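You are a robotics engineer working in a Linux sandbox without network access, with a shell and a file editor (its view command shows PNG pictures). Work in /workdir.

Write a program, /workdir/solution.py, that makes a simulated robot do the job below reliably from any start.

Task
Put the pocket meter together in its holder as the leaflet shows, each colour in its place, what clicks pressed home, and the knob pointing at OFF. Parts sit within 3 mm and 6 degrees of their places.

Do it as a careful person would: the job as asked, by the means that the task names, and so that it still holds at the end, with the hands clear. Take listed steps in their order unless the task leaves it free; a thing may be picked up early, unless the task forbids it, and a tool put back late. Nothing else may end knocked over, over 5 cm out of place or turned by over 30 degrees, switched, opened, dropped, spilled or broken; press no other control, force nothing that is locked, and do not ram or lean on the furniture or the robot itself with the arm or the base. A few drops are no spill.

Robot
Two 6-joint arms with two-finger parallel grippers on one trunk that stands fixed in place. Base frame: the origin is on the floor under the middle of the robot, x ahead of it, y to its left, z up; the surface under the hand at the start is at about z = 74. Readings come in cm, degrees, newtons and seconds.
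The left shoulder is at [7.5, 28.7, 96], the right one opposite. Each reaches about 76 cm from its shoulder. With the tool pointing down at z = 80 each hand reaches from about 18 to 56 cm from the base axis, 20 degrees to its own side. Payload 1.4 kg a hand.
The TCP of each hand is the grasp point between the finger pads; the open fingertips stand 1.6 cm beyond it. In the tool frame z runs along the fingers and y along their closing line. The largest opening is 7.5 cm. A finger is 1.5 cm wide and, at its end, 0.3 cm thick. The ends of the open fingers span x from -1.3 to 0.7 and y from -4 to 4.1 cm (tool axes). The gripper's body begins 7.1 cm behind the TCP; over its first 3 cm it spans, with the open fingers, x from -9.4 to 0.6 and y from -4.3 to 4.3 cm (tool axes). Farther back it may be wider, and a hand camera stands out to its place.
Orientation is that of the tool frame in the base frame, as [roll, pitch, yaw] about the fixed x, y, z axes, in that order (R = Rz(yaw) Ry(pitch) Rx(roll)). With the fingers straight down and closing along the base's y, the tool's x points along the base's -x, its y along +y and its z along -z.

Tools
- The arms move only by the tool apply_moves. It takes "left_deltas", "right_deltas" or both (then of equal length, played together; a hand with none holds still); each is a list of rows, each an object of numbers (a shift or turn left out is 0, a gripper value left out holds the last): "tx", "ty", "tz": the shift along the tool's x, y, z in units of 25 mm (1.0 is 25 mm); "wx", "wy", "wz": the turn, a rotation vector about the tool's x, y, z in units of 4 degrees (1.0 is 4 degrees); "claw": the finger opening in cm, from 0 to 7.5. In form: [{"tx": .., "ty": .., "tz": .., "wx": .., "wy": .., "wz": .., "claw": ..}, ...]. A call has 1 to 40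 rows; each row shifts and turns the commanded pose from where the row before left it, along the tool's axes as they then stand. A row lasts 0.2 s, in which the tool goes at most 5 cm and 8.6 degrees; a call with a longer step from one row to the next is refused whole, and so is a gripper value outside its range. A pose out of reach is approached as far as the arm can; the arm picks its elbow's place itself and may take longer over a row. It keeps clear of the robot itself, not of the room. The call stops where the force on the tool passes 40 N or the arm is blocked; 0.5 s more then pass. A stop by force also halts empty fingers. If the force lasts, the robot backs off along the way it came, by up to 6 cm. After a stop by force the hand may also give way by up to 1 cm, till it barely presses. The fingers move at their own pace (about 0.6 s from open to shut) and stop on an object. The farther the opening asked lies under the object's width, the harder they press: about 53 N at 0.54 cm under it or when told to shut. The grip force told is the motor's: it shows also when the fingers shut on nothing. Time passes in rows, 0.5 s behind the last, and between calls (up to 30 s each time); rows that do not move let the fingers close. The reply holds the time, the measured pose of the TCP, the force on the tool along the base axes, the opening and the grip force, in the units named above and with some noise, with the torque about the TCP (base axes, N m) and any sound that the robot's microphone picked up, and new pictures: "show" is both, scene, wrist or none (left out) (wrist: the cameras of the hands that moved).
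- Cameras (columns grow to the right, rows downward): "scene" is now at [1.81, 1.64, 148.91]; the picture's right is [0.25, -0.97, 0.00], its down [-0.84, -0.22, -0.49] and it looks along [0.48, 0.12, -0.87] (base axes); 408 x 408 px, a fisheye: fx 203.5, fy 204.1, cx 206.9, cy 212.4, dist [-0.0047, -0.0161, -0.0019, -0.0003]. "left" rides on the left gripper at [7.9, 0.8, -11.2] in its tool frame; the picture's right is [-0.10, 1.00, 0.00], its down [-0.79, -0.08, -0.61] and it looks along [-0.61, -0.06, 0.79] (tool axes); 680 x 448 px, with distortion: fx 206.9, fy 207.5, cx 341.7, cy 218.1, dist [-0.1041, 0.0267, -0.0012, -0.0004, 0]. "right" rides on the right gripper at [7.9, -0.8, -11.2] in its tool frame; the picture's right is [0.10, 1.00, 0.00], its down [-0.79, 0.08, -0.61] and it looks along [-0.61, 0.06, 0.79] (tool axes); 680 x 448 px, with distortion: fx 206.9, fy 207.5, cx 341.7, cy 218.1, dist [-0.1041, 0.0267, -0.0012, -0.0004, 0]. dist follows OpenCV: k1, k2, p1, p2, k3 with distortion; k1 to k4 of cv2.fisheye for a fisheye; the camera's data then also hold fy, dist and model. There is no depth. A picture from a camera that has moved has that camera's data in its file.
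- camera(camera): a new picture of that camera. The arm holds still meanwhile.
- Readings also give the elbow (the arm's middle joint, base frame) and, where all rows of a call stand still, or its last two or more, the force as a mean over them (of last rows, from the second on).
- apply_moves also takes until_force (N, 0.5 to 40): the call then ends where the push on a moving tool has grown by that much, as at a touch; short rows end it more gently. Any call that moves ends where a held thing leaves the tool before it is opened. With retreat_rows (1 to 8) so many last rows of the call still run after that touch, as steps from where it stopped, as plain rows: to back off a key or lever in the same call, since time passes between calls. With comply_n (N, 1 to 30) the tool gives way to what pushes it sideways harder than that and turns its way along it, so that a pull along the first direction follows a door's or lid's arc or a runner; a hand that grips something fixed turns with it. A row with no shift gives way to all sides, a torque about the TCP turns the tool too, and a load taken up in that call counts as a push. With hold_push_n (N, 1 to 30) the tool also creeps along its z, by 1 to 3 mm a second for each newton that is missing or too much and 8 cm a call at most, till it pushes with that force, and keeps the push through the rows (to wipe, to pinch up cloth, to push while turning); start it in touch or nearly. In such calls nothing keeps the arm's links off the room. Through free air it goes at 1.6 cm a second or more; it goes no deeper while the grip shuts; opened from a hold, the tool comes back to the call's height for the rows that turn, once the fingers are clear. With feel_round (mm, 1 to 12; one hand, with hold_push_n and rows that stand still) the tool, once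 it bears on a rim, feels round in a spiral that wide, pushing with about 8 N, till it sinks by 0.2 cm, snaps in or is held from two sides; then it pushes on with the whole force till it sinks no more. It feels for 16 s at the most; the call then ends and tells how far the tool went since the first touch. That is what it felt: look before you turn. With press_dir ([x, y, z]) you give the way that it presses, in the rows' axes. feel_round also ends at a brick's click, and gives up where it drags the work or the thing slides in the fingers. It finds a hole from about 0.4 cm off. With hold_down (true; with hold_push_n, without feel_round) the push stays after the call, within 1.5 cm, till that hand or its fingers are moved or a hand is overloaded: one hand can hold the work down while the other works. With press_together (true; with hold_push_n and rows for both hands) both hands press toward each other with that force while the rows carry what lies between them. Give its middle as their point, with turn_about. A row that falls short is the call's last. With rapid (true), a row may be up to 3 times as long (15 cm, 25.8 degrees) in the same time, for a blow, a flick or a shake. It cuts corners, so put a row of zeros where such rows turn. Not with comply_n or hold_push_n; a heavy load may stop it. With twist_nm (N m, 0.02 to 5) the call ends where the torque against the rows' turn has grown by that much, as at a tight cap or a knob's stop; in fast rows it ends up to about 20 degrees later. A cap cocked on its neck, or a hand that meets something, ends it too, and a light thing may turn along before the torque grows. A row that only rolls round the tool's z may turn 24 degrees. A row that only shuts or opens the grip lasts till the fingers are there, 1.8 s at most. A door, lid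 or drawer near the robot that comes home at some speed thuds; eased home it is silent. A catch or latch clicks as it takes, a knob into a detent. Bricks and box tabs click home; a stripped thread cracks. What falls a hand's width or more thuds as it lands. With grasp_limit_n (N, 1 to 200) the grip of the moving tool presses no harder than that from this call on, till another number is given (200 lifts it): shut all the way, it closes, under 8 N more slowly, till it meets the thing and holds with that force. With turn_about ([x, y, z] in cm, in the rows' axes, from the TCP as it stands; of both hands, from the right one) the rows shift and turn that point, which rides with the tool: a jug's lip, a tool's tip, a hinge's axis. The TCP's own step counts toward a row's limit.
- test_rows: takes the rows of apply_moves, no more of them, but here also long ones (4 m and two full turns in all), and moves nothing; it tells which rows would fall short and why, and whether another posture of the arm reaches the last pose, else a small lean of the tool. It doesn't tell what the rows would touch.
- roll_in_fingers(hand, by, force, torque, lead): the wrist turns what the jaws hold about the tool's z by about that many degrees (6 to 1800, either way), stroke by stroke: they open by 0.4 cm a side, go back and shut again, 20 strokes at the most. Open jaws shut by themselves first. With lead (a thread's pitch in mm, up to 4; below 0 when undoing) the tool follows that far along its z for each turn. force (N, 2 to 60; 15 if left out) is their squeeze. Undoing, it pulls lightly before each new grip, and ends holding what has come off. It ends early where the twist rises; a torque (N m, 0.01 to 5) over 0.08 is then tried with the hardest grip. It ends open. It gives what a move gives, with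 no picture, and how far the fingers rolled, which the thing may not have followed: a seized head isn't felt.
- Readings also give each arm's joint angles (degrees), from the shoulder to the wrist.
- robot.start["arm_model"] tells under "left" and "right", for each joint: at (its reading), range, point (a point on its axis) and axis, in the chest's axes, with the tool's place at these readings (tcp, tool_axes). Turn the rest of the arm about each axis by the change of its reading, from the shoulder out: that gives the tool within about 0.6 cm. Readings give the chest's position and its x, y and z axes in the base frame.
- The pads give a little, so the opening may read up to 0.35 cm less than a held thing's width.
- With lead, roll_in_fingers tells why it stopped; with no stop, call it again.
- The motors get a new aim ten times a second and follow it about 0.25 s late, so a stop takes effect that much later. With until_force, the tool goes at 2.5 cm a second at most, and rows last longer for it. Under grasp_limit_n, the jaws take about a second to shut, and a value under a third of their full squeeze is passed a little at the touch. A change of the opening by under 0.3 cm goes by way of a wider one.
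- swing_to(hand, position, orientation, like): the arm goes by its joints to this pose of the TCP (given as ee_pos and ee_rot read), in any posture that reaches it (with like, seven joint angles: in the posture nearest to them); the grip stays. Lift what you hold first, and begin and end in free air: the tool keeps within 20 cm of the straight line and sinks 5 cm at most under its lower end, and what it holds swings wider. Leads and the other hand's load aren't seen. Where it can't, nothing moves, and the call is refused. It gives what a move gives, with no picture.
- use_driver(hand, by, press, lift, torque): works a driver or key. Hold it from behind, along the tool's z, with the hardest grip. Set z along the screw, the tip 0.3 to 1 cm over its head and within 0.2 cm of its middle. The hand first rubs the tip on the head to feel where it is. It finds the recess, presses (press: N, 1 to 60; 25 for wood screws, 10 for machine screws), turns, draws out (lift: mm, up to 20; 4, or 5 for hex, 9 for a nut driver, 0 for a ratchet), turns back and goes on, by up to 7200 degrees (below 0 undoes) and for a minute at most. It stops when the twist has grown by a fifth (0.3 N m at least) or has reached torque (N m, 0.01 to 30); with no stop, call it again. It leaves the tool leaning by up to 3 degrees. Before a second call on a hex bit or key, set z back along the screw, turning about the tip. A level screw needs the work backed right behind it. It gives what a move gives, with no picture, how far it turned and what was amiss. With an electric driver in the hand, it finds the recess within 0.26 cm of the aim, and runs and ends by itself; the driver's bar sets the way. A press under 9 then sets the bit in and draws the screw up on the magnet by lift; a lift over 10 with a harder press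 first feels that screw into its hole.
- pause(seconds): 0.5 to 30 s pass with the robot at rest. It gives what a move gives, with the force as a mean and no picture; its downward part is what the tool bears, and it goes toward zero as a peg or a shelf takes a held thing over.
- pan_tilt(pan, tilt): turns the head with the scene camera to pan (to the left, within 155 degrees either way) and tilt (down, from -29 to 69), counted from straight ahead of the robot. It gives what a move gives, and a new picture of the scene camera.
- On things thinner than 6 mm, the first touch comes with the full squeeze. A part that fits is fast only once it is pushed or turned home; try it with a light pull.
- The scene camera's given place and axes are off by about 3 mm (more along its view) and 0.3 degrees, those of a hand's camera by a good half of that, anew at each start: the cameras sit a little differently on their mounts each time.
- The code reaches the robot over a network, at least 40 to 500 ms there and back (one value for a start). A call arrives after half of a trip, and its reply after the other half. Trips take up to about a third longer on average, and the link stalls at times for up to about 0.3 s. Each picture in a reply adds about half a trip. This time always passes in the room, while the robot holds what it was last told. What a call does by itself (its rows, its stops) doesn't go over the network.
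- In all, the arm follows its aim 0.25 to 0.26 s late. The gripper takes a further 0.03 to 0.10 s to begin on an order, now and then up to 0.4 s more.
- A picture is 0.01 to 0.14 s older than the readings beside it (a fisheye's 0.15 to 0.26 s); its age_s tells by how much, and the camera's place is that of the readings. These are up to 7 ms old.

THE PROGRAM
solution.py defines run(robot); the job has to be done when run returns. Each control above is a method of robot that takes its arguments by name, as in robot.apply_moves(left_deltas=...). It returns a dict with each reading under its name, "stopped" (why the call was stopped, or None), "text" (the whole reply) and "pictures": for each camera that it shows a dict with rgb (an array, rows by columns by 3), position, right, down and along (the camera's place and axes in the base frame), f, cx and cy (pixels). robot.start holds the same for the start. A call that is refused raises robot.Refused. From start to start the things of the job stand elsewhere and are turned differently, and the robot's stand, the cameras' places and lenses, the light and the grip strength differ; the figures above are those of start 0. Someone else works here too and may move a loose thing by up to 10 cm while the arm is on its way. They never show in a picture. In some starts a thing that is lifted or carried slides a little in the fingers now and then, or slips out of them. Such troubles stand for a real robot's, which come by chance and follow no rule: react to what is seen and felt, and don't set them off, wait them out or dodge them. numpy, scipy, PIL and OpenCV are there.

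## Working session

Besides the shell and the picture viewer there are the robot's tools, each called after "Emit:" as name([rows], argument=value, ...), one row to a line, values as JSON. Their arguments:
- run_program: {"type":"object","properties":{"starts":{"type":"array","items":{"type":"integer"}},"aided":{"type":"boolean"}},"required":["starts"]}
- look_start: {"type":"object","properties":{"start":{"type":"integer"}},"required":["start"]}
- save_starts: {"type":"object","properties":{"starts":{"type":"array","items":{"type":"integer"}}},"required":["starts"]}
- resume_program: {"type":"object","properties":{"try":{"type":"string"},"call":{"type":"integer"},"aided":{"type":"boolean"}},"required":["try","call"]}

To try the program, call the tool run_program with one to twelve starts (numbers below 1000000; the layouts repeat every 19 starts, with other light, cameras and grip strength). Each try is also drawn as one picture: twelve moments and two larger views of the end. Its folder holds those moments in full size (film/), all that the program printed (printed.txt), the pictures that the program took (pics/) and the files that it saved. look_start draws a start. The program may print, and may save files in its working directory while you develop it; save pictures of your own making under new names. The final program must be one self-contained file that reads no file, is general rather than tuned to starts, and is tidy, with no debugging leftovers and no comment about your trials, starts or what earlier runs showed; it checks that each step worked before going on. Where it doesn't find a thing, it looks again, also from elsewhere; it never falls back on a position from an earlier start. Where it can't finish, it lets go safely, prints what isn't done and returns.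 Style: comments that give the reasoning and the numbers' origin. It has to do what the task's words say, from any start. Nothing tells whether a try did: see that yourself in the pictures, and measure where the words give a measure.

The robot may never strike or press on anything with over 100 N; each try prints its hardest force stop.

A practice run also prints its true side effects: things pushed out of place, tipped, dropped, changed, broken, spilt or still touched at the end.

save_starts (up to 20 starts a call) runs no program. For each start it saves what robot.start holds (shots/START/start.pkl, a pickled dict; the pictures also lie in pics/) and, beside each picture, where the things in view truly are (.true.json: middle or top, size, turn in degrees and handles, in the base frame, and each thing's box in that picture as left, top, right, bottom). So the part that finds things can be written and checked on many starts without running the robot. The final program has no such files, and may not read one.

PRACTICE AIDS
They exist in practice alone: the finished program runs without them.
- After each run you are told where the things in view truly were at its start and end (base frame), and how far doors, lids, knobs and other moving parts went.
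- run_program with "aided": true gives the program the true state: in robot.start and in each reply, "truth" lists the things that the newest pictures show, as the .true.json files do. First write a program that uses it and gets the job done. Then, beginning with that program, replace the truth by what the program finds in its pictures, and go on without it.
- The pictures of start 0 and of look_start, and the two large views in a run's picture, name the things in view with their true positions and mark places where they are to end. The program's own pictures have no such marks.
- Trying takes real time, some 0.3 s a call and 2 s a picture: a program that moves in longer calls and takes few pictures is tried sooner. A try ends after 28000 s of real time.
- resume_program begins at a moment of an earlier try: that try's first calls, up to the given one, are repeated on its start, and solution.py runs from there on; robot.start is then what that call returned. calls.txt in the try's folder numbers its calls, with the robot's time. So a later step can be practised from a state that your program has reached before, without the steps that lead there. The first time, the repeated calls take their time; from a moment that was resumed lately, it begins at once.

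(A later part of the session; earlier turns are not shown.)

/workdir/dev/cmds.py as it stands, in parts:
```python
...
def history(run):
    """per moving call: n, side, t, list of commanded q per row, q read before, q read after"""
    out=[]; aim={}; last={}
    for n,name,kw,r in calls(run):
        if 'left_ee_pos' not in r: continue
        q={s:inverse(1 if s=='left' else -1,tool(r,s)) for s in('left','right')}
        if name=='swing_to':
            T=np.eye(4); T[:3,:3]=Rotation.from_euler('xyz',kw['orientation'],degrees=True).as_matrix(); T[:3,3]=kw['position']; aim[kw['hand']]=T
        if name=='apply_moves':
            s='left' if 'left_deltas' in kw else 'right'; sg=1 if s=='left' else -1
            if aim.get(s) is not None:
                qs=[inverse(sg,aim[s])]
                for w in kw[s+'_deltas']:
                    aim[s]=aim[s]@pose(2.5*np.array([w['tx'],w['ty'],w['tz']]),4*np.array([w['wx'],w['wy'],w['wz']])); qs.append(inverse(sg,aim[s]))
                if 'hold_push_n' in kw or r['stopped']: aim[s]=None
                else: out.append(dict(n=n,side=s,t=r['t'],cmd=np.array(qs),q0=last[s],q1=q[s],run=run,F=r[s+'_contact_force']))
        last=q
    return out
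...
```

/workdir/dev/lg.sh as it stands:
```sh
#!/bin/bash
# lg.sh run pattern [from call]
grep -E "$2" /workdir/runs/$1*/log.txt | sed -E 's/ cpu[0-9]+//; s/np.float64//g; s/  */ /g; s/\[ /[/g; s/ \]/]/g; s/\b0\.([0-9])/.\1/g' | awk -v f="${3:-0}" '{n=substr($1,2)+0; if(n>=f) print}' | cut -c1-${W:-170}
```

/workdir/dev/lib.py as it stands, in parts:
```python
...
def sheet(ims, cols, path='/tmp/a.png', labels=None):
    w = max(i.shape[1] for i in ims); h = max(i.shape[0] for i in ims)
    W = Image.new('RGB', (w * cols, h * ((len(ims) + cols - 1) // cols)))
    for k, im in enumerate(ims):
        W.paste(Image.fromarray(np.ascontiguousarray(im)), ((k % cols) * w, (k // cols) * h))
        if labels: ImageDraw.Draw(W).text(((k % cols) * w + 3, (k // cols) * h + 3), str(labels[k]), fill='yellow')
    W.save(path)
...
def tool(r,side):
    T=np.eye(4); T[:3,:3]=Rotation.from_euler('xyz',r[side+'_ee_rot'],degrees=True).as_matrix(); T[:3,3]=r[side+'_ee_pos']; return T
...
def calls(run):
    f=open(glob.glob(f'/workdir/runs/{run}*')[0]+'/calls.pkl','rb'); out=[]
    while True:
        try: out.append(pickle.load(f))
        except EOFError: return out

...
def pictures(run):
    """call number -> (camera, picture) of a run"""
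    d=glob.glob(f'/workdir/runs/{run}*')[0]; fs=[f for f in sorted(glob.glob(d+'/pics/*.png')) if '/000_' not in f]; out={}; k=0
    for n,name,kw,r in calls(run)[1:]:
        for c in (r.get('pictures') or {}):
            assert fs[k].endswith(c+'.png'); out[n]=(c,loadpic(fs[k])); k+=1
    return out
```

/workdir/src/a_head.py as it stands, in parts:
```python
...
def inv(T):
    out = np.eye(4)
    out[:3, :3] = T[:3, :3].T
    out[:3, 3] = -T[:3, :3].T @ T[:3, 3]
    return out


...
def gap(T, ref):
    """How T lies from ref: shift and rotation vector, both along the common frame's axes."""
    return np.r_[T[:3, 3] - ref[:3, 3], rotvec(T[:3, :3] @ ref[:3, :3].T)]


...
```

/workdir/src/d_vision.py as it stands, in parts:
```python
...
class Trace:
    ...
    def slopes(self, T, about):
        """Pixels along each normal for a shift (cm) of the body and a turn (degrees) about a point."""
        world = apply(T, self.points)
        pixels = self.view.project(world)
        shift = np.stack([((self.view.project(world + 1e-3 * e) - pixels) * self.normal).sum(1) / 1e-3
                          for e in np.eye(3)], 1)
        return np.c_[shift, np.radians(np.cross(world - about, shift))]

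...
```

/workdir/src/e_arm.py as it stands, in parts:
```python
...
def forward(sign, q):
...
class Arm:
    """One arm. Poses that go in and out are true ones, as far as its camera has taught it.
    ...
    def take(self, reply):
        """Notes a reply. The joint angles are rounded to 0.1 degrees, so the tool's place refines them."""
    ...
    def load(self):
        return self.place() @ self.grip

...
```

```bash
cd /workdir; export OMP_NUM_THREADS=1 OPENBLAS_NUM_THREADS=1; cat > /tmp/an2.py <<'E'
exec(open('/workdir/dev/lib.py').read())
for run in ('017_start20','017_start24','017_start33'):
    cs=calls(run)
    if run.endswith('20'):
        c=[c for c in cs if c[1]=='camera'][3]; print({k:v for k,v in c[3].items() if k!='text'})
    for side,sg in (('left',1),('right',-1)):
        M=[];D=[]
        def camT(p):
            T=np.eye(4); T[:3,:3]=Rotation.from_matrix(np.c_[p['right'],p['down'],p['along']]).as_matrix(); T[:3,3]=p['position']; return T
        r=cs[0][3]; M0=inv(tool(r,side))@camT(r['pictures'][side]); q=np.delete(r[side+'_joint angles'],2); d0=gap(tool(r,side),forward(sg,q))
        for a,b in zip(cs,cs[1:]):
            if b[1]=='camera' and b[2]['camera']==side and a[1]=='apply_moves':
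                r=a[3]; q=np.delete(r[side+'_joint angles'],2)
                M.append(gap(inv(tool(r,side))@camT(b[3]['pictures'][side]),M0)); D.append(gap(tool(r,side),forward(sg,q)))
        M=np.array(M);D=np.array(D)
        print(run,side,len(M),'\n  mount vs start: mean',M.mean(0),'sd',M.std(0),'\n  reading vs fk: mean',D.mean(0),'sd',D.std(0),'start',d0)
E
python /tmp/an2.py
```

```text
{'stopped': None, 'taken': '', 'pictures': {'right': {'position': array([ 26.69, -16.64,  99.6 ]), 'right': array([-0.314,  0.949,  0.009]), 'down': array([0.646, 0.206, 0.735]), 'along': array([ 0.696,  0.237, -0.678]), 'f': 206.9, 'cx': 341.7, 'cy': 218.1, 'fy': 207.5, 'dist': array([-0.104,  0.027, -0.001, -0.   ,  0.   ]), 'model': 'radial', 'age_s': 0.04}}}
017_start20 left 104 
  mount vs start: mean [ 0.079 -0.068 -0.043  0.043 -0.008  0.018] sd [0.03  0.055 0.03  0.03  0.049 0.04 ] 
  reading vs fk: mean [-0.001  0.    -0.004  0.009 -0.001 -0.012] sd [0.023 0.03  0.026 0.052 0.05  0.05 ] start [ 0.01   0.016  0.012 -0.011 -0.09   0.1  ]
017_start20 right 58 
  mount vs start: mean [ 0.044 -0.025  0.008  0.109 -0.054 -0.036] sd [0.038 0.031 0.02  0.071 0.045 0.034] 
  reading vs fk: mean [ 0.004  0.     0.003  0.013 -0.003 -0.006] sd [0.025 0.026 0.026 0.044 0.049 0.053] start [ 0.016  0.014 -0.006  0.005 -0.021 -0.001]
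017_start24 left 115 
  mount vs start: mean [-0.022 -0.059 -0.087 -0.007  0.044  0.035] sd [0.04  0.067 0.038 0.034 0.041 0.029] 
  reading vs fk: mean [-0.     0.004 -0.003  0.005  0.008  0.005] sd [0.026 0.03  0.031 0.047 0.057 0.051] start [-0.009 -0.022 -0.031  0.042  0.09  -0.101]
017_start24 right 28 
  mount vs start: mean [-0.005 -0.018  0.008  0.    -0.019  0.046] sd [0.028 0.035 0.024 0.042 0.031 0.029] 
  reading vs fk: mean [-0.006 -0.002 -0.01  -0.01   0.018  0.005] sd [0.024 0.031 0.03  0.05  0.044 0.05 ] start [ 0.029 -0.013  0.037 -0.016 -0.063 -0.004]
017_start33 left 38 
  mount vs start: mean [-0.007  0.004  0.021 -0.022  0.002 -0.045] sd [0.019 0.027 0.025 0.03  0.029 0.031] 
  reading vs fk: mean [ 0.004 -0.004 -0.004 -0.006 -0.019 -0.003] sd [0.022 0.021 0.026 0.045 0.05  0.038] start [-0.043  0.026 -0.049  0.092  0.097  0.099]
017_start33 right 18 
  mount vs start: mean [-0.017  0.05   0.018 -0.034 -0.029 -0.022] sd [0.029 0.02  0.015 0.025 0.034 0.037] 
  reading vs fk: mean [-0.005 -0.004  0.001 -0.006 -0.007  0.019] sd [0.024 0.023 0.032 0.047 0.044 0.066] start [ 0.001  0.047  0.015  0.044 -0.079  0.097]
```

```bash
cd /workdir; export OMP_NUM_THREADS=1 OPENBLAS_NUM_THREADS=1; cat > /tmp/an3.py <<'E'
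exec(open('/workdir/dev/lib.py').read())
def camT(p):
    T=np.eye(4); T[:3,:3]=Rotation.from_matrix(np.c_[p['right'],p['down'],p['along']]).as_matrix(); T[:3,3]=p['position']; return T
for run in ('017_start20','017_start24','017_start33'):
    cs=calls(run)
    for side,sg in (('left',1),('right',-1)):
        r=cs[0][3]; M0=inv(tool(r,side))@camT(r['pictures'][side]); M=[]
        for a,b in zip(cs,cs[1:]):
            if b[1]=='camera' and b[2]['camera']==side and a[1]=='apply_moves':
                M.append(gap(inv(tool(a[3],side))@camT(b[3]['pictures'][side]),np.eye(4)))
        M=np.array(M); print(run,side,'start',gap(M0,np.eye(4)),'median',np.median(M,0))
        if run.endswith('20') and side=='left': print((M-np.median(M,0))[30:55].round(2))
print(repr(cs[0][3]['pictures']['left']['position']), cs[0][3]['pictures']['left']['right'].tolist(), cs[0][3]['left_ee_pos'])
E
python /tmp/an3.py
```

```text
017_start20 left start [  7.969   0.913 -11.178 -28.546 -31.237  91.799] median [  8.05    0.833 -11.217 -28.515 -31.287  91.799]
[[-0.06  0.1   0.04 -0.02 -0.    0.02]
 [ 0.06 -0.02 -0.03 -0.01  0.04  0.01]
 [ 0.03 -0.03  0.   -0.02 -0.03  0.01]
 [-0.   -0.04 -0.05  0.04  0.09  0.01]
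 [ 0.01  0.03 -0.05  0.03  0.08  0.02]
 [-0.01  0.02 -0.02  0.02 -0.03  0.05]
 [ 0.02  0.   -0.03  0.02 -0.03  0.05]
 [ 0.01  0.05  0.    0.   -0.02 -0.01]
 [ 0.02  0.04 -0.04 -0.01 -0.01  0.01]
 [-0.02 -0.04 -0.05  0.08 -0.01  0.09]
 [-0.   -0.01 -0.03 -0.03  0.   -0.02]
 [-0.   -0.1  -0.07  0.02  0.02  0.03]
 [ 0.   -0.1  -0.04  0.12  0.05  0.04]
 [ 0.02 -0.11 -0.04  0.08  0.04  0.04]
 [ 0.01  0.07 -0.04 -0.01 -0.02  0.06]
 [ 0.   -0.01 -0.06 -0.    0.03  0.05]
 [-0.01  0.03 -0.04  0.01 -0.03  0.03]
 [-0.01  0.01 -0.02  0.08 -0.07  0.11]
 [ 0.01 -0.01 -0.06  0.03  0.01  0.07]
 [-0.01  0.03 -0.03  0.05 -0.07  0.05]
 [ 0.01 -0.   -0.04  0.    0.06  0.08]
 [-0.02 -0.05 -0.04  0.01  0.01  0.1 ]
 [-0.02 -0.03 -0.05  0.04  0.05  0.02]
 [-0.02  0.03 -0.06  0.02  0.03 -0.01]
 [ 0.02  0.01 -0.04 -0.03 -0.02  0.01]]
017_start20 right start [  7.808  -0.784 -11.264 -30.701 -27.629  81.159] median [  7.842  -0.815 -11.258 -30.662 -27.733  81.078]
017_start24 left start [  8.135   0.816 -11.149 -28.501 -31.443  91.761] median [  8.119   0.751 -11.232 -28.458 -31.419  91.805]
017_start24 right start [  7.817  -0.729 -11.241 -30.568 -27.749  81.084] median [  7.808  -0.749 -11.228 -30.573 -27.77   81.12 ]
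017_start33 left start [  7.802   0.662 -11.217 -28.379 -31.386  91.803] median [  7.795   0.655 -11.2   -28.408 -31.348  91.772]
017_start33 right start [  7.93   -0.77  -11.284 -30.492 -27.711  81.133] median [  7.918  -0.72  -11.262 -30.547 -27.703  81.113]
array([ 22.07,  15.66, 107.33]) [0.1104, 0.9939, 0.0059] [30.02, 14.96, 96.22]
```

```bash
cd /workdir; export OMP_NUM_THREADS=1 OPENBLAS_NUM_THREADS=1; cat > /tmp/an4.py <<'E'
exec(open('/workdir/dev/lib.py').read())
def motors(r,side):
    a=Arm.__new__(Arm); a.side=side; a.sign=1 if side=='left' else -1; a.take(r); return a.motors
from scipy.optimize import least_squares
for run in ('017_start20','017_start24','017_start33'):
    cs=calls(run); L=pickle.load(open(f'/tmp/looks_{run}.pkl','rb')); ks=sorted(L)
    for side,sg in (('left',1),('right',-1)):
        seq=[(c[0],motors(c[3],side)) for c in cs if side+'_ee_pos' in c[3]]
        pairs=[]
        for a,b in zip(ks,ks[1:]):
            A,B=L[a],L[b]
            if A['side']!=side or B['side']!=side or np.abs(B['motors']-A['motors']).max()>2 or b-a>12 or A['held']!=B['held']: continue
            J=slopes(lambda q: forward(sg,q+A['errors'][:6]),A['motors'])
            pairs.append((a,b,J,gap(B['T']@inv(B['mount']),A['T']@inv(A['mount']))))
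        def res(p):
            link=seq[0][1].copy(); at={}
            for n,m in seq: link=np.clip(link,m-np.abs(p),m+np.abs(p)); at[n]=link
            last=lambda k: at[max(n for n in at if n<k)]
            return np.concatenate([(J@(last(b)-last(a))-d)*(1,1,1,.25,.25,.25) for a,b,J,d in pairs])
        if len(pairs)<5: continue
        s=least_squares(res,np.array([.3,.05,.05,.05,.05,.05]),loss='soft_l1',f_scale=.03)
        print(run,side,len(pairs),'play',np.abs(s.x),'res',res(s.x).reshape(-1,6).std(0),'only q1',res(np.array([.4,0,0,0,0,0])).reshape(-1,6).std(0)[:3],'learnt',[L[k]['errors'][9:15] for k in ks if L[k]['side']==side][-1])
E
python /tmp/an4.py
```

```text
017_start20 left 45 play [0.273 0.02  0.011 0.017 0.015 0.009] res [0.026 0.022 0.014 0.011 0.01  0.01 ] only q1 [0.028 0.024 0.015] learnt [ 0.034 -0.003  0.005 -0.003 -0.024  0.008]
017_start20 right 17 play [0.3   0.014 0.002 0.007 0.015 0.03 ] res [0.018 0.017 0.013 0.011 0.01  0.01 ] only q1 [0.02  0.017 0.016] learnt [ 0.07   0.002  0.005  0.011 -0.     0.008]
017_start24 left 37 play [0.3   0.04  0.    0.005 0.027 0.077] res [0.016 0.032 0.015 0.009 0.01  0.008] only q1 [0.016 0.032 0.024] learnt [ 0.033 -0.009 -0.    -0.001 -0.029 -0.001]
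017_start24 right 6 play [0.3   0.05  0.05  0.039 0.012 0.05 ] res [0.037 0.02  0.016 0.011 0.011 0.013] only q1 [0.032 0.022 0.014] learnt [-0.008  0.001 -0.007  0.005 -0.021  0.017]
017_start33 left 18 play [0.3   0.012 0.011 0.004 0.031 0.134] res [0.033 0.046 0.012 0.014 0.009 0.021] only q1 [0.04  0.053 0.013] learnt [ 0.06   0.002 -0.009 -0.01   0.024  0.007]
```

```bash
cd /workdir; W=190 dev/lg.sh 017_start20 ' in |press|EXTRA|STOPPED|SEAT|load|PLAN|shut|grip' 478 | grep -v 'load' | head -60; python - <<'E'
exec(open('/workdir/dev/lib.py').read())
for c in calls('017_start20'):
    if c[0]>440 and ('heard' in c[3] or 'claw' in str(c[2])): print(c[0],c[1],len(c[2].get('left_deltas',[])),[r.get('claw') for r in c[2].get('left_deltas',[])][:1],c[3].get('heard'),c[3].get('left_ee_pos'),c[3].get('left_contact_force'),c[3].get('left_gripper_width'))
E
```

```text
[478 986s] in [-.15 -.18 .38 .29 .31 -.19] [-1.2, 1.0, 5.8] 1.46 False
[479 988s] press7 [-.21 -.15 .29 .42 .46 -.21] [.3, -.2, 10.5] 1.46 False
[480 990s] press12 [-.18 -.05 .19 .46 .5 -.09] [.5, -.5, 17.4] 1.46 False
[481 992s] STOPPED stopped in row 6 (left hand): the force on the tool passed its limit at 40 N (the readings are from after the stop); the commanded pose is now the measured one
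[481 992s] EXTRA {'heard': 'snap', 'stops so far': '1, the hardest at 40 N', 'stopped in row 6 (left hand)': 'the force on the tool passed its limit at 40 N (the readings are from after the 
[481 992s] INTERRUPTED red collar stopped in row 6 (left hand): the force on the tool passed its limit at 40 N (the readings are from after the stop); the commanded pose is now the measured 
[482 994s] EXTRA {'heard': 'pop', 'stops so far': '1, the hardest at 40 N'}
[484 998s] EXTRA {'stops so far': '1, the hardest at 40 N'}
[486 1002s] EXTRA {'stops so far': '1, the hardest at 40 N'}
[488 1006s] EXTRA {'stops so far': '1, the hardest at 40 N'}
[489 1008s] EXTRA {'stops so far': '1, the hardest at 40 N'}
[491 1011s] EXTRA {'stops so far': '1, the hardest at 40 N'}
[492 1013s] EXTRA {'stops so far': '1, the hardest at 40 N'}
[494 1017s] EXTRA {'stops so far': '1, the hardest at 40 N'}
[495 1018s] EXTRA {'stops so far': '1, the hardest at 40 N'}
[496 1020s] EXTRA {'stops so far': '1, the hardest at 40 N'}
[497 1022s] EXTRA {'stops so far': '1, the hardest at 40 N'}
[499 1027s] EXTRA {'stops so far': '1, the hardest at 40 N'}
[499 1027s] in [.19 -.21 -.23 -.41 -.1 .02] [-1.2, 1.4, 4.3] 1.47 False
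[500 1029s] EXTRA {'stops so far': '1, the hardest at 40 N'}
[500 1029s] press7 [.06 -.2 -.34 -.18 .03 -.09] [1.4, -2.4, 10.2] 1.47 False
[501 1031s] EXTRA {'stops so far': '1, the hardest at 40 N'}
[501 1031s] press12 [.03 -.11 -.41 -0. .07 -.05] [2.0, -.8, 14.0] 1.47 False
[502 1034s] EXTRA {'stops so far': '1, the hardest at 40 N'}
[502 1034s] press17 [-.06 -.08 -.5 .17 .23 -.11] [.4, -.9, 17.4] 1.47 False
[503 1036s] EXTRA {'heard': 'pop', 'stops so far': '1, the hardest at 40 N'}
[505 1040s] EXTRA {'stops so far': '1, the hardest at 40 N'}
[506 1042s] EXTRA {'stops so far': '1, the hardest at 40 N'}
[507 1043s] EXTRA {'stops so far': '1, the hardest at 40 N'}
[508 1045s] EXTRA {'stops so far': '1, the hardest at 40 N'}
[509 1047s] EXTRA {'stops so far': '1, the hardest at 40 N'}
[511 1050s] EXTRA {'stops so far': '1, the hardest at 40 N'}
[512 1052s] EXTRA {'stops so far': '1, the hardest at 40 N'}
[513 1054s] EXTRA {'stops so far': '1, the hardest at 40 N'}
[514 1056s] EXTRA {'stops so far': '1, the hardest at 40 N'}
[515 1057s] EXTRA {'stops so far': '1, the hardest at 40 N'}
[517 1061s] EXTRA {'stops so far': '1, the hardest at 40 N'}
[518 1063s] EXTRA {'stops so far': '1, the hardest at 40 N'}
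[519 1065s] EXTRA {'stops so far': '1, the hardest at 40 N'}
[520 1066s] EXTRA {'stops so far': '1, the hardest at 40 N'}
[522 1070s] EXTRA {'stops so far': '1, the hardest at 40 N'}
[523 1072s] EXTRA {'stops so far': '1, the hardest at 40 N'}
[524 1074s] EXTRA {'stops so far': '1, the hardest at 40 N'}
[525 1075s] EXTRA {'stops so far': '1, the hardest at 40 N'}
[526 1077s] EXTRA {'stops so far': '1, the hardest at 40 N'}
[527 1079s] EXTRA {'stops so far': '1, the hardest at 40 N'}
[528 1081s] EXTRA {'stops so far': '1, the hardest at 40 N'}
[529 1082s] EXTRA {'stops so far': '1, the hardest at 40 N'}
[531 1087s] EXTRA {'stops so far': '1, the hardest at 40 N'}
[532 1088s] EXTRA {'stops so far': '1, the hardest at 40 N'}
[534 1094s] EXTRA {'heard': 'snap', 'stops so far': '1, the hardest at 40 N'}
[534 1094s] in [.19 -.2 -.26 .05 .56 .13] [-.7, .7, 3.7] 1.47 True
[535 1095s] EXTRA {'heard': 'pop', 'stops so far': '1, the hardest at 40 N'}
[536 1097s] EXTRA {'stops so far': '1, the hardest at 40 N'}
[537 1100s] EXTRA {'stops so far': '1, the hardest at 40 N'}
[538 1100s] SEAT red collar False .77 115 [.05 -.05 .04 .14 .14 -.01] .8 [.05 -.04 -.01 2.59 1.77 -0.]
[538 1100s] NOT SEATED red collar
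[538 1100s] PLAN red collar True ('left', (.1), 'yaw', 315, 315, 'lean', 8, 1.0, 0, array([36.9, 1.9, 78.7]))
[539 1105s] EXTRA {'stops so far': '1, the hardest at 40 N'}
[541 1109s] EXTRA {'stops so far': '1, the hardest at 40 N'}
443 apply_moves 30 [2.56] None [27.43, -16.79, 84.07] [0.0, 0.2, -0.4] 2.55
449 apply_moves 1 [0.0] None [27.2, -16.97, 77.19] [-1.4, 1.6, -0.1] 1.47
481 apply_moves 6 [None] snap [36.48, 1.35, 80.46] [-0.4, 1.1, 4.0] 1.47
482 apply_moves 6 [None] pop [36.25, 1.37, 83.12] [-0.6, -0.9, -0.4] 1.47
503 apply_moves 7 [None] pop [36.17, 1.62, 81.78] [0.4, -0.3, -0.9] 1.47
534 apply_moves 12 [None] snap [36.52, 1.34, 80.42] [-0.7, 0.7, 3.7] 1.47
535 apply_moves 1 [None] pop [36.56, 1.35, 80.55] [0.5, -0.8, 1.0] 1.47
536 apply_moves 1 [2.56] None [36.48, 1.23, 80.59] [0.8, -1.6, -1.4] 2.54
539 apply_moves 7 [2.56] None [36.46, 1.41, 83.3] [1.2, -1.1, -0.2] 2.54
547 apply_moves 1 [0.0] None [36.64, 1.1, 80.53] [0.7, 0.3, 0.9] 1.47
555 apply_moves 6 [None] snap [36.55, 1.24, 80.24] [0.8, -0.1, 9.9] 1.47
556 apply_moves 1 [None] pop [36.65, 1.27, 80.44] [-1.2, 1.1, 0.6] 1.47
557 apply_moves 1 [2.56] None [36.69, 1.27, 80.48] [0.4, -0.5, -1.0] 2.57
560 apply_moves 4 [2.56] None [36.38, 1.25, 82.91] [-1.0, 0.6, -0.7] 2.57
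570 apply_moves 1 [0.0] snap [36.69, 1.18, 80.41] [0.1, 0.8, 0.4] 1.46
572 apply_moves 7 [None] pop [36.63, 1.14, 82.11] [0.5, 0.3, 0.0] 1.46
596 apply_moves 12 [None] snap [36.61, 1.22, 80.33] [-1.2, 2.2, 3.2] 1.45
598 apply_moves 1 [2.56] None [36.62, 1.15, 80.47] [-1.4, 0.7, -0.6] 2.56
601 apply_moves 9 [7.5] None [41.67, 3.09, 87.89] [0.5, -0.3, -0.1] 7.49
```

```bash
cd /workdir; W=200 dev/lg.sh 017_start33 ' in |press|EXTRA|STOPPED|SEAT|load|PLAN|shut|grip' 94 | head -48; python - <<'E'
exec(open('/workdir/dev/lib.py').read())
for c in calls('017_start33'):
    if 108<c[0]<135 and c[1]!='camera': print(c[0],len(c[2].get('left_deltas',[])),c[3].get('heard'),c[3].get('left_ee_pos'),c[3].get('left_contact_force'),c[3].get('left_joint angles'))
E
```

```text
[94 195s] SEAT board False .85 555 [.03 -0. .05 -.19 -.13 -.38] .85 [.04 -0. .05 -.25 -.18 -.37]
[94 195s] PLAN white fuse True ('left', (25.5), 'yaw', 4, 359, 'lean', -12, 1.0, -.12, array([40.2, 9.6, 77.2]))
[101 212s] shut .54 .6 26.9
[102 212s] grip slip [.09 0. .05 -0. .03 -0.] fit [-.04 -0. -.01 -0. .18 .01] dz [-.01 -.01 .01 -.03 .21 -.18]
[105 219s] load .77 [-.03 0. -0. 0. .09 -.04] .71 [-.08 0. .07 .01 .11 -.19] 
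[107 222s] load .66 [-.01 -0. -0. -0. .05 -.13] .66 [.01 0. -.04 .01 .33 -.85] 
[110 227s] load .74 [-0. 0. -0. 0. .03 .03] .73 [-.05 0. .09 .01 .33 .01] 
[111 231s] in [-.07 .04 .08 .28 .65 -.09] [-1.7, .9, 4.5] .54 False
[112 233s] press7 [.07 .06 -.18 .43 .29 -.16] [-.3, .4, 8.6] .54 False
[113 235s] press12 [.07 .03 -.32 .54 .24 -.16] [-.3, -.9, 13.7] .54 False
[114 237s] press17 [.07 .05 -.38 .65 .19 -.23] [-.5, -.6, 19.0] .54 False
[116 239s] load .61 [-0. 0. -0. 0. .02 .07] .64 [.03 -0. -.06 -0. .01 .66] 
[118 242s] load .47 [-0. 0. -0. 0. .03 -.01] .48 [-.04 0. .08 0. .08 1.48] 
[121 246s] load .47 [-0. -0. -0. 0. .01 -.04] .43 [-.03 -0. .05 -0. .06 -.77] 
[124 251s] load .47 [0. 0. 0. 0. 0. .08] .5 [-.05 0. .1 .01 .14 1.63] 
[126 254s] load .46 [-0. 0. 0. 0. .01 .04] .5 [-.04 0. .07 .01 .11 1.62] 
[127 258s] in [-.22 .08 -.43 .35 .94 -.3] [-3.8, 1.3, 1.0] .54 False
[128 260s] press7 [-.05 .09 -.85 .53 .55 -.29] [-.4, .2, 6.3] .54 False
[129 262s] press12 [.02 .1 -1.09 .65 .36 -.35] [-.4, .9, 11.2] .54 False
[130 264s] press17 [.04 .1 -1.14 .62 .3 -.34] [-.5, -.1, 16.0] .54 False
[132 266s] load .48 [0. -0. 0. 0. .02 -.07] .45 [-.04 0. .07 0. .16 -.34] 
[135 270s] load .45 [-0. 0. 0. 0. .02 .01] .47 [-.03 0. .05 .01 .22 .68] 
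[137 273s] load .47 [0. 0. 0. 0. .01 .08] .51 [-.04 0. .08 0. .17 1.45] 
[138 278s] in [-.28 .16 -.49 .88 2.33 -.28] [-2.8, 1.0, 2.7] .54 False
[139 280s] press7 [-.11 .18 -.66 .94 1.94 -.18] [-1.6, .1, 7.4] .54 False
[140 282s] press12 [-.09 .17 -.76 1. 1.86 -.23] [-1.6, 1.0, 12.5] .54 False
[141 284s] press17 [-.09 .15 -.86 1. 1.87 -.25] [-1.6, .7, 17.1] .54 False
[143 286s] load .58 [0. 0. 0. 0. 0. .09] .75 [.15 0. -.29 0. -.65 1.5] SLID
[145 289s] load .55 [-.01 0. -0. 0. -0. .08] .58 [-.01 .01 -.01 .02 -.43 .56] 
[147 292s] load .57 [-0. 0. -0. 0. -.01 .1] .59 [-.02 .01 .02 .02 -.38 .3] 
[150 296s] load .57 [-0. 0. -0. 0. -.02 .05] .56 [-.03 0. .05 .01 -.34 .19] 
[151 300s] in [-.18 .09 -.57 .58 1.07 -.29] [-1.8, 1.4, 1.0] .54 False
[152 302s] press7 [-.04 .09 -1.18 .78 .75 -.41] [.9, -.2, 5.0] .54 False
[153 304s] press12 [.05 .1 -1.62 .84 .64 -.28] [-.8, .5, 10.6] .54 False
[154 306s] press17 [.08 .09 -1.67 .79 .56 -.28] [.3, -.7, 15.9] .54 False
[156 309s] load .62 [.01 -0. 0. 0. -.04 -.08] .62 [.06 0. -.08 .02 .01 -.73] 
[157 312s] in [-.41 .15 -.86 -.75 -7.84 -1.39] [-3.3, 1.1, .8] .54 False
[158 314s] press7 [.26 -.01 -1.48 -.99 -9.45 -1.37] [.8, -1.4, 4.5] .54 False
[159 316s] press12 [.28 -0. -1.6 -.88 -9.51 -1.31] [-2.7, 1.7, 8.0] .54 False
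[160 318s] press17 [.29 -.04 -1.69 -.89 -9.55 -1.37] [.6, .0, 13.4] .54 False
[162 321s] load .51 [-0. -0. -0. 0. -0. -.12] .57 [-.11 -0. .2 -0. .28 -2.21] 
[168 330s] load .57 [-0. -.01 -0. -0. -0. -.33] .58 [.04 -0. -.12 -.01 -.66 -.97] 
[169 334s] in [-.43 .2 -1.01 -.26 -6.69 -.78] [-4.0, 1.8, .7] .54 False
[170 336s] press7 [.37 .04 -1.77 -.37 -8.71 -.93] [-1.2, -.7, 4.9] .54 False
[171 338s] press12 [.49 -.03 -1.9 -.38 -9.05 -.91] [-2.1, -.7, 9.2] .54 False
[172 340s] press17 [.51 -.02 -2.08 -.41 -9.13 -.89] [4.0, -2.1, 16.1] .54 False
[175 346s] load .7 [0. -0. -0. -0. -0. -.24] .78 [-.13 0. .27 .01 .91 -1.87] 
[177 350s] load .37 [-0. 0. -0. -0. .02 .02] .45 [-.15 -0. .29 0. .78 -1.16] 
109 4 None [40.21, 8.87, 79.81] [-1.6, 0.8, -0.4] [26.8, 56.1, 0.0, 66.2, 67.4, 85.9, 30.8]
111 11 None [40.03, 9.01, 78.99] [-1.7, 0.9, 4.5] [26.7, 57.6, 0.0, 65.8, 67.5, 85.9, 30.8]
112 6 None [40.16, 9.02, 78.73] [-0.3, 0.4, 8.6] [26.7, 57.8, 0.0, 65.9, 67.0, 86.2, 30.8]
113 6 None [40.16, 8.99, 78.59] [-0.3, -0.9, 13.7] [26.8, 58.0, 0.0, 65.9, 66.8, 86.3, 30.9]
114 6 None [40.16, 9.01, 78.53] [-0.5, -0.6, 19.0] [26.9, 58.0, 0.0, 65.9, 66.7, 86.4, 30.9]
115 7 None [40.08, 8.95, 79.87] [-0.7, 0.9, -1.0] [26.8, 57.0, 0.0, 64.8, 69.1, 86.0, 30.8]
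117 4 None [40.4, 8.87, 80.57] [-1.4, -0.4, 0.2] [27.0, 55.9, 0.0, 64.8, 69.1, 86.7, 31.0]
119 4 None [40.39, 8.83, 80.58] [0.9, 0.1, 0.4] [27.0, 55.9, 0.0, 64.7, 69.1, 86.6, 31.0]
120 4 None [40.27, 8.88, 80.62] [-2.3, 2.3, -0.2] [27.0, 55.9, 0.0, 64.7, 69.4, 86.6, 31.0]
122 4 None [40.31, 8.89, 80.65] [-0.5, 0.4, -0.2] [26.9, 55.9, 0.0, 64.7, 69.4, 86.4, 31.0]
123 4 None [40.3, 8.84, 80.67] [-1.3, 0.1, -1.4] [26.9, 55.9, 0.0, 64.7, 69.4, 86.2, 31.0]
125 4 None [40.31, 8.85, 80.66] [-0.2, 0.9, -0.7] [26.9, 55.9, 0.0, 64.7, 69.4, 86.3, 31.0]
127 11 None [39.93, 9.02, 79.29] [-3.8, 1.3, 1.0] [26.9, 57.9, 0.0, 64.7, 69.0, 86.3, 31.0]
128 6 None [40.09, 9.03, 78.87] [-0.4, 0.2, 6.3] [27.0, 58.3, 0.0, 64.7, 68.2, 86.6, 31.1]
129 6 None [40.15, 9.04, 78.63] [-0.4, 0.9, 11.2] [27.0, 58.5, 0.0, 64.8, 67.8, 86.8, 31.1]
130 6 None [40.18, 9.03, 78.58] [-0.5, -0.1, 16.0] [27.0, 58.6, 0.0, 64.9, 67.7, 86.8, 31.1]
131 8 None [40.21, 8.89, 80.93] [1.9, -0.4, -0.4] [27.0, 56.9, 0.0, 62.6, 71.7, 86.5, 31.0]
133 4 None [40.23, 8.86, 80.91] [-1.9, 0.8, -0.2] [27.0, 56.9, 0.0, 62.6, 71.6, 86.4, 31.0]
134 4 None [40.29, 8.77, 80.87] [-0.4, 0.2, -0.9] [27.0, 56.9, 0.0, 62.6, 71.4, 86.3, 31.0]
```

```bash
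cd /workdir; cat dev/pics.py; cat dev/looks.py
```

```text
exec(open('/workdir/dev/lib.py').read())
run=sys.argv[1]; p=pictures(run); ns=[int(a) for a in sys.argv[2:]]; ims=[]
for n in ns:
    im=p[n][1]['rgb'][::-1,::-1][150:400,215:465]; ims.append(cv2.resize(im,None,fx=2,fy=2,interpolation=cv2.INTER_CUBIC))
sheet(ims,min(3,len(ims)),labels=ns)
exec(open('/workdir/dev/lib.py').read())
_L={}
def looks(run):
    if run not in _L: _L[run]=pickle.load(open(f'/tmp/looks_{run}.pkl','rb'))
    return _L[run]
def scene(run,n):
    L=looks(run)[n]; v=View(dict(L['pic'],rgb=L['rgb'])); v.T=L['T']; tool=v.T@inv(L['mount'])
    b=Bench(); b.things={k:Thing(k,T) for k,(T,s) in L['things'].items()}
    class A: pass
    a=A(); a.mount=L['mount']; a.grip=L['grip']; a.held=L['held'] and Thing(L['held'],np.eye(4))
    v.riders=[(s,inv(a.mount)@T) for s,T in hand_bodies(L['width'])+([(a.held.shape,a.grip)] if a.held else [])]
    return v,b,a,tool
def held_view(run,n,half=42,sc=5,grip=None):
    v,b,a,tool=scene(run,n); T=tool@(a.grip if grip is None else grip); c=v.project(apply(T,a.held.shape.middle)).astype(int)
    crop=(c[0]-half,c[1]-half,c[0]+half,c[1]+half)
    bodies=[(a.held.shape,T)]+v.riding()[:3]+bodies_of(b.but())
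    return overlay(v,bodies,[0,1,2],crop,sc)
```

```bash
cd /workdir; export OMP_NUM_THREADS=1; python - <<'E'
exec(open('/workdir/dev/lib.py').read())
p=pictures('017_start33'); ns=[110,116,118,126,132,143]; ims=[]
for n in ns:
    im=p[n][1]['rgb'][::-1,::-1][195:305,290:400]; ims.append(cv2.resize(im,None,fx=4,fy=4,interpolation=cv2.INTER_CUBIC))
sheet(ims,3,labels=ns)
E
```

```text
(no output)
```

View /tmp/a.png

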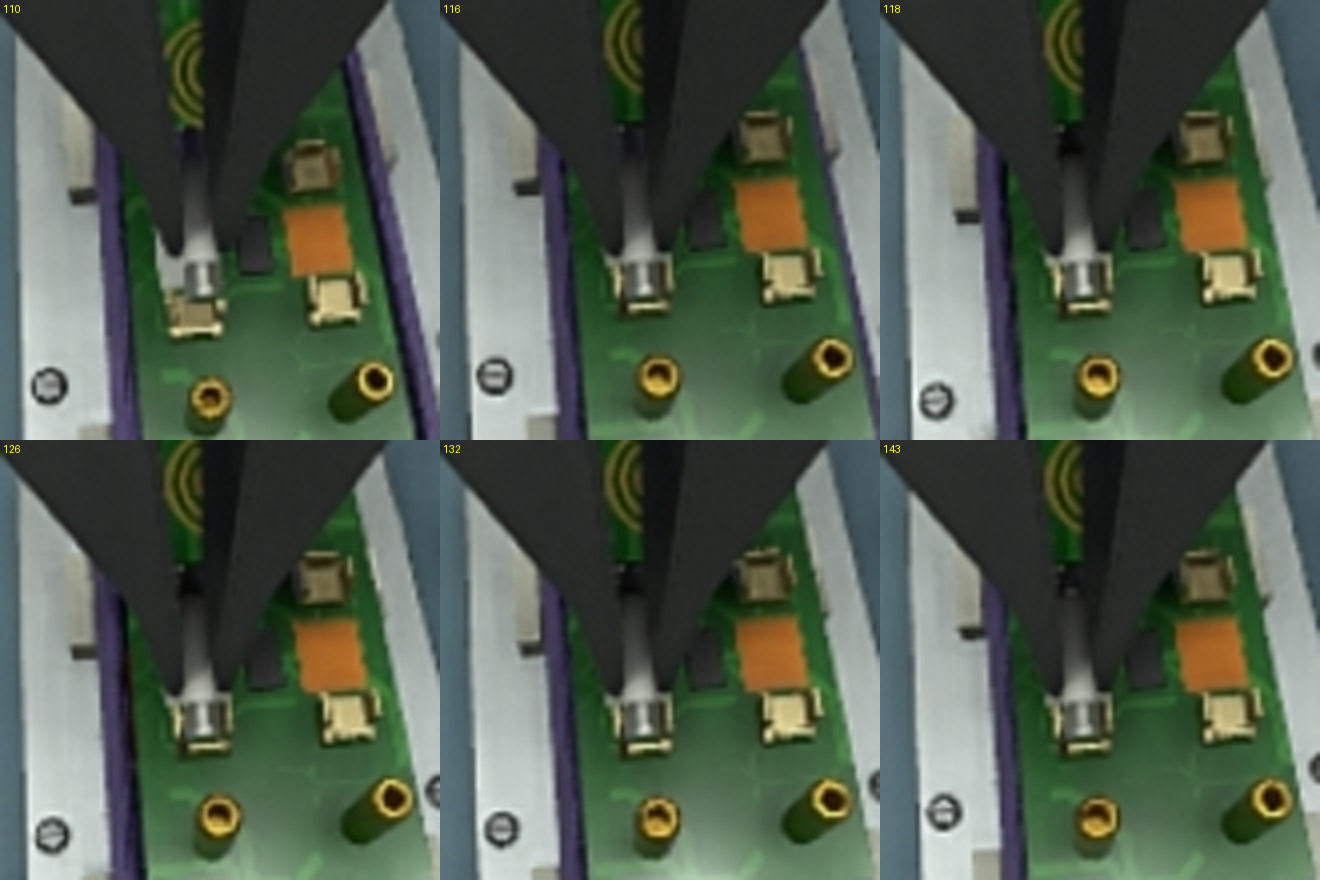

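```bash
cd /workdir; ls dev; python - <<'E'
import glob,pickle,collections,re
C=collections.Counter(); ex={}
for f in sorted(glob.glob('/workdir/runs/*/calls.pkl')):
    F=open(f,'rb'); first=None
    while True:
        try: n,name,kw,r=pickle.load(F)
        except Exception: break
        if first is None: first=set(r); continue
        for k in r:
            if k not in first:
                kk=re.sub(r'[\d.]+','#',k)
                if k=='heard': kk+=':'+r[k]
                C[kk]+=1; ex[kk]=(f.split('/')[-2],n,str(r[k])[:230])
for k,v in C.most_common(): print(v,k,ex[k])
E
```

```text
base.py
bundle.py
c_models_old.py
cfg.json
cmds.py
colours.py
d_vision_old.py
e1.py
e10.py
e2.py
e3.py
e4.py
e5.py
e6.py
e7.py
e8.py
e9.py
fit004.pkl
fit004.py
harness.py
ins.py
kin.py
lg.sh
lib.py
looks.py
main.py
mk.sh
models.tpl
pics.py
poses004.pkl
replay.py
show.py
t_plan.py
t_survey.py
th004.py
2098 left joints allow a turn about the tool's z of ('017_start33', 185, '[190.0, -50.0]')
1041 taken ('017_start33', 186, '')
967 left_mean force ('017_start33', 184, '[2.05, -2.75, -0.43]')
967 right_mean force ('017_start33', 184, '[0.36, -0.26, -0.14]')
786 right joints allow a turn about the tool's z of ('017_start33', 65, '[120.0, -120.0]')
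93 stops so far ('017_start20', 601, '1, the hardest at 40 N')
81 left hand would fall short ('016_start22', 83, 'row 3 (row 3: joint 6 at its end (1 is at the shoulder); short by 20.0 cm and 0.0 degrees; no clear posture reaches the last pose from here)')
64 heard:snap ('017_start33', 60, 'snap')
22 the left tool went since the first touch ('015_start33', 228, '[-0.01, 0.01, -0.07]')
8 heard:pop ('017_start20', 572, 'pop')
7 the right tool went since the first touch ('015_start26', 221, '[0.0, 0.05, -0.04]')
2 stopped in row # (right hand) ('017_start33', 27, 'the held thing left the tool; the commanded pose is now the measured one')
2 left hand out of reach, approached as far as the arm can ('015_start33', 108, "row 1 (row 1: the arm would meet the robot's body; short by 0.6 cm and 0.0 degrees)")
2 stopped in row # (left hand) ('017_start20', 481, 'the force on the tool passed its limit at 40 N (the readings are from after the stop); the commanded pose is now the measured one')
```

```bash
cd /workdir; cat dev/t_plan.py; python - <<'E'
exec(open('/workdir/dev/lib.py').read())
cs=calls('015_start33')
for c in cs:
    if 106<=c[0]<=109: print(c[0],c[1],c[3].get('text','')[:600],'\n')
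cs=calls('017_start33'); print(cs[113][3]['text'])
E
sed -n 50,80p dev/lib.py; ls shots | tr '\n' ' '
```

```text
exec(open('/workdir/dev/lib.py').read())
import time
log=lambda *a:None
class Fake:
    def __init__(s,st): s.start=pickle.load(open(f'/workdir/shots/{st}/start.pkl','rb'))
def world(st):
    t=start_truth(st); b=Bench(); h=t['holder']; b['table'].T=h
    for c in ('left','right','scene'):
        for x in json.load(open(f'/workdir/shots/{st}/pics/000_{c}.true.json'))['things']:
            if x['name']=='parts board': t['mat' if max(x['size'])>21.5 else 'tray']=flat(*x['centre'][:2],74,wrap(x['yaw']+90,180))
    for k,T in t.items(): b.things[k]=Thing(k,T)
    v=View(loadpic(f'/workdir/shots/{st}/pics/000_scene.png')); v.balance(bodies_of(b.but()),np.array([40,20,74.]))
    b.things['leaflet']=b.find_furniture(v,'leaflet',apply(h,(29,4,0)),16) or Thing('leaflet',h@flat(29,4,0)); print('leaflet',gap(b['leaflet'].T,h)[[0,1,5]].round(1),round(b['leaflet'].score,2),end=' ')
    return b
if __name__=='__main__':
  arms=[Arm(Fake(0),s) for s in('left','right')]
  for st in map(int,sys.argv[1:]):
    b=world(st); out=[]; t0=time.time()
    for n,p in PARTS.items():
        S=b[p.base].T@p.seat
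        if n in b.things:
            try:
                for k in range(3):
                    pl=make_plan(b,arms,n)
                    if pl.cost>3 or not pl.final or k: out.append(f"{n[:7]}:{pl.info[0][0]}{pl.info[1]}/{pl.info[6]}"+('' if pl.final else f'>{pl.goal[:3,3].round().astype(int)}'))
                    if pl.final: break
                    b[n].T=pl.goal
            except Failure: out.append(n+':NONE')
        b.things[n]=Thing(n,S); b[n].seated=True
    print(st,round(time.time()-t0),' '.join(out))
106 apply_moves t: 288.8
left_ee_pos: [25.69, -2.45, 79.86]
left_ee_rot: [-179.9, 6.3, 7.6]
left_contact_force: [0.9, 0.0, 2.1]
left_mean force: [0.13, 0.12, 1.4]
left_wrist_torque: [0.02, 0.06, -0.03]
left_gripper_width: 1.64
left_grip_force: 0.1
left_joint angles: [62.4, 32.8, 0.0, 104.5, 45.0, 84.1, -110.1]
left_elbow: [13.56, 15.81, 118.37]
right_ee_pos: [23.99, -48.52, 97.84]
right_ee_rot: [-178.6, -0.3, 135.7]
right_contact_force: [-0.3, 0.7, -0.8]
right_mean force: [-0.35, 0.02, 0.07]
right_wrist_torque: [0.01, 0.0, 0.0]
right_gripper_width: 3.56
right_grip_force: 0.0
right_joint angles: [-44.8, 6.8, 0 

107 apply_moves t: 292.0
left_ee_pos: [25.61, -2.38, 80.36]
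left_ee_rot: [-179.6, 5.9, 7.8]
left_contact_force: [-0.1, 0.4, 1.1]
left_mean force: [0.41, 0.84, 1.24]
left_wrist_torque: [0.01, 0.08, -0.07]
left_gripper_width: 1.64
left_grip_force: 0.0
left_joint angles: [62.7, 32.1, 0.0, 104.2, 46.0, 84.6, -109.7]
left_elbow: [13.66, 15.64, 118.17]
right_ee_pos: [23.99, -48.52, 97.84]
right_ee_rot: [-178.6, -0.3, 135.7]
right_contact_force: [-0.8, 0.9, 0.8]
right_mean force: [-0.54, -0.11, -0.06]
right_wrist_torque: [0.03, -0.05, 0.0]
right_gripper_width: 3.56
right_grip_force: 0.1
right_joint angles: [-44.8, 6 

108 apply_moves t: 292.9
left_ee_pos: [25.6, -2.38, 80.35]
left_ee_rot: [-179.6, 5.9, 7.8]
left_contact_force: [0.3, 0.5, 2.0]
left_wrist_torque: [0.04, 0.06, -0.03]
left_gripper_width: 1.64
left_grip_force: 0.0
left_joint angles: [62.7, 32.2, 0.0, 104.3, 46.0, 84.6, -109.7]
left_elbow: [13.66, 15.64, 118.17]
left hand out of reach, approached as far as the arm can: row 1 (row 1: the arm would meet the robot's body; short by 0.6 cm and 0.0 degrees)
right_ee_pos: [23.99, -48.52, 97.84]
right_ee_rot: [-178.6, -0.3, 135.7]
right_contact_force: [-0.9, -0.5, -0.5]
right_wrist_torque: [0.02, -0.07, 0.05]
right_grip 

109 apply_moves t: 295.3
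left_ee_pos: [25.68, -2.38, 77.63]
left_ee_rot: [-179.7, 5.9, 7.9]
left_contact_force: [-0.2, 0.7, 0.1]
left_wrist_torque: [0.0, 0.06, 0.02]
left_gripper_width: 1.64
left_grip_force: 0.1
left_joint angles: [62.6, 35.5, 0.0, 106.1, 40.6, 84.6, -109.6]
left_elbow: [13.97, 14.57, 117.29]
right_ee_pos: [23.99, -48.52, 97.84]
right_ee_rot: [-178.6, -0.4, 135.7]
right_contact_force: [0.2, 0.9, -1.0]
right_wrist_torque: [0.02, -0.02, -0.01]
right_gripper_width: 3.56
right_grip_force: 0.2
right_joint angles: [-44.8, 6.8, 0.0, 97.8, 75.7, 91.4, -0.5]
right_elbow: [9.58, -33.32, 122.23]
left jo 

t: 235.0
left_ee_pos: [40.16, 8.99, 78.59]
left_ee_rot: [177.6, -11.0, -175.4]
left_contact_force: [-0.3, -0.9, 13.7]
left_mean force: [-0.04, -0.1, 13.67]
left_wrist_torque: [0.03, -0.04, 0.05]
left_gripper_width: 0.54
left_grip_force: 26.5
left_joint angles: [26.8, 58.0, 0.0, 65.9, 66.8, 86.3, 30.9]
left_elbow: [27.99, 18.93, 110.16]
right_ee_pos: [24.14, -48.18, 97.97]
right_ee_rot: [-178.8, 0.4, 136.6]
right_contact_force: [0.4, -0.3, -0.3]
right_mean force: [0.45, -0.58, 0.38]
right_wrist_torque: [-0.01, -0.01, 0.02]
right_gripper_width: 3.66
right_grip_force: 0.1
right_joint angles: [-44.2, 5.8, 0.0, 98.6, 75.2, 91.2, -0.8]
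right_elbow: [9.13, -33.4, 122.36]
left joints allow a turn about the tool's z of: [150.0, -80.0]
chest position: [-0.03, 0.01, 96.0]
chest axes: [[1.0, 0.0, 0.0002], [0.0, 1.0, 0.0], [-0.0002, 0.0, 1.0]]
head pan, tilt: [11.9, 60.0]
    for t in things:
        n=NAMES.get(t['name'],t['name'])
        if n in SHAPES: out[n]=flat(*t['centre'][:2],74 if n in('mat','holder') else t['foot_top_z'][0],t['yaw']+90)
    return out
def start_truth(st):
    out={}
    for c in ('left','right','scene'): out.update(truth_poses(json.load(open(f'/workdir/shots/{st%19}/pics/000_{c}.true.json'))['things']))
    return out

def calls(run):
    f=open(glob.glob(f'/workdir/runs/{run}*')[0]+'/calls.pkl','rb'); out=[]
    while True:
        try: out.append(pickle.load(f))
        except EOFError: return out

def log(*a): print(*[round(x,2) if isinstance(x,float) else x for x in a])
def pictures(run):
    """call number -> (camera, picture) of a run"""
    d=glob.glob(f'/workdir/runs/{run}*')[0]; fs=[f for f in sorted(glob.glob(d+'/pics/*.png')) if '/000_' not in f]; out={}; k=0
    for n,name,kw,r in calls(run)[1:]:
        for c in (r.get('pictures') or {}):
            assert fs[k].endswith(c+'.png'); out[n]=(c,loadpic(fs[k])); k+=1
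    return out
0 1 10 11 12 13 14 15 16 17 18 2 3 4 5 6 7 8 9 
```

```bash
cd /workdir; export OMP_NUM_THREADS=1 OPENBLAS_NUM_THREADS=1; (python dev/t_plan.py 0 1 2 3 4 5 6 7 8 9 > /tmp/p1.txt 2>&1 &  python dev/t_plan.py 10 11 12 13 14 15 16 17 18 > /tmp/p2.txt 2>&1; wait); cat /tmp/p1.txt /tmp/p2.txt | cut -c1-330
```

```text
leaflet [29.  4.  0.] 0.0 0 10 display:l3.1/30 knob:r5.5/30
leaflet [29.  4.  0.] 0.0 1 22 battery:r1.0/8>[42 -8 75] battery:r1.0/8
leaflet [25.1  2.9  3. ] 0.58 2 13 white f:l10.1/0 orange :l11.1/0 display:l4.3/30
leaflet [29.  4.  0.] 0.0 3 14 display:r7.9/30 knob:l3.3/24
leaflet [29.  4.  0.] 0.0 4 22 white fuse:NONE orange fuse:NONE knob:r6.3/24
leaflet [29.  4.  0.] 0.0 5 45 battery:r3.0/30>[41  8 74] battery:l1.9/8 display:r1.1/24>[34  2 74] display:l1.2/24 knob:r0.8/16>[43  3 74] knob:l0.7/16
leaflet [30.1 -3.  -5. ] 0.64 6 17 display:r5.4/30 knob:l3.7/24
leaflet [ 28.4  -2.8 -20.3] 0.66 7 16 white b:r4.3/30 display:r5.1/30
leaflet [29.  4.  0.] 0.0 8 39 battery:l6.2/30 black b:l3.1/30 display:r0.8/8>[34  3 74] display:l2.2/24 knob:r2.5/8>[ 45 -14  75] knob:l3.3/30
leaflet [27.2 -5.  12.4] 0.9 9 20 battery:l5.5/24 display:r0.6/16>[34  4 74] display:l1.8/16
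leaflet [29.  4.  0.] 0.0 10 18 battery:r3.0/30>[36  0 74] battery:l0.8/8 display:r1.3/24>[36  0 74] display:l1.5/24 knob:r3.6/24
leaflet [28.8  1.9 -7.2] 0.58 11 25 battery:r6.9/30 display:r2.4/8>[37  5 74] display:r2.0/24 knob:r3.5/16
leaflet [29.  4.  0.] 0.0 12 24 battery:r1.0/16>[ 32 -12  75] battery:r1.0/8 white f:l10.8/8 orange :l11.3/0
leaflet [29.  4.  0.] 0.0 13 29 battery:r8.2/30>[32 -1 74] battery:l0.9/8 display:r2.5/30>[34 -2 74] display:l0.5/16 knob:l5.4/30
leaflet [29.  4.  0.] 0.0 14 21 white fuse:NONE orange fuse:NONE
leaflet [ 24.4  -0.1 -20. ] 0.27 15 14 
leaflet [29.  4.  0.] 0.0 16 29 white f:l25.4/-12 orange :l25.3/-12 display:r3.5/24 knob:l4.2/0
leaflet [29.  4.  0.] 0.0 17 17 battery:r3.1/30>[36  0 74] battery:l0.8/8 display:r8.6/30 knob:r10.9/24
leaflet [ 27.5   6.7 -11.5] 0.63 18 13 white f:l9.9/0 display:l5.6/30
```

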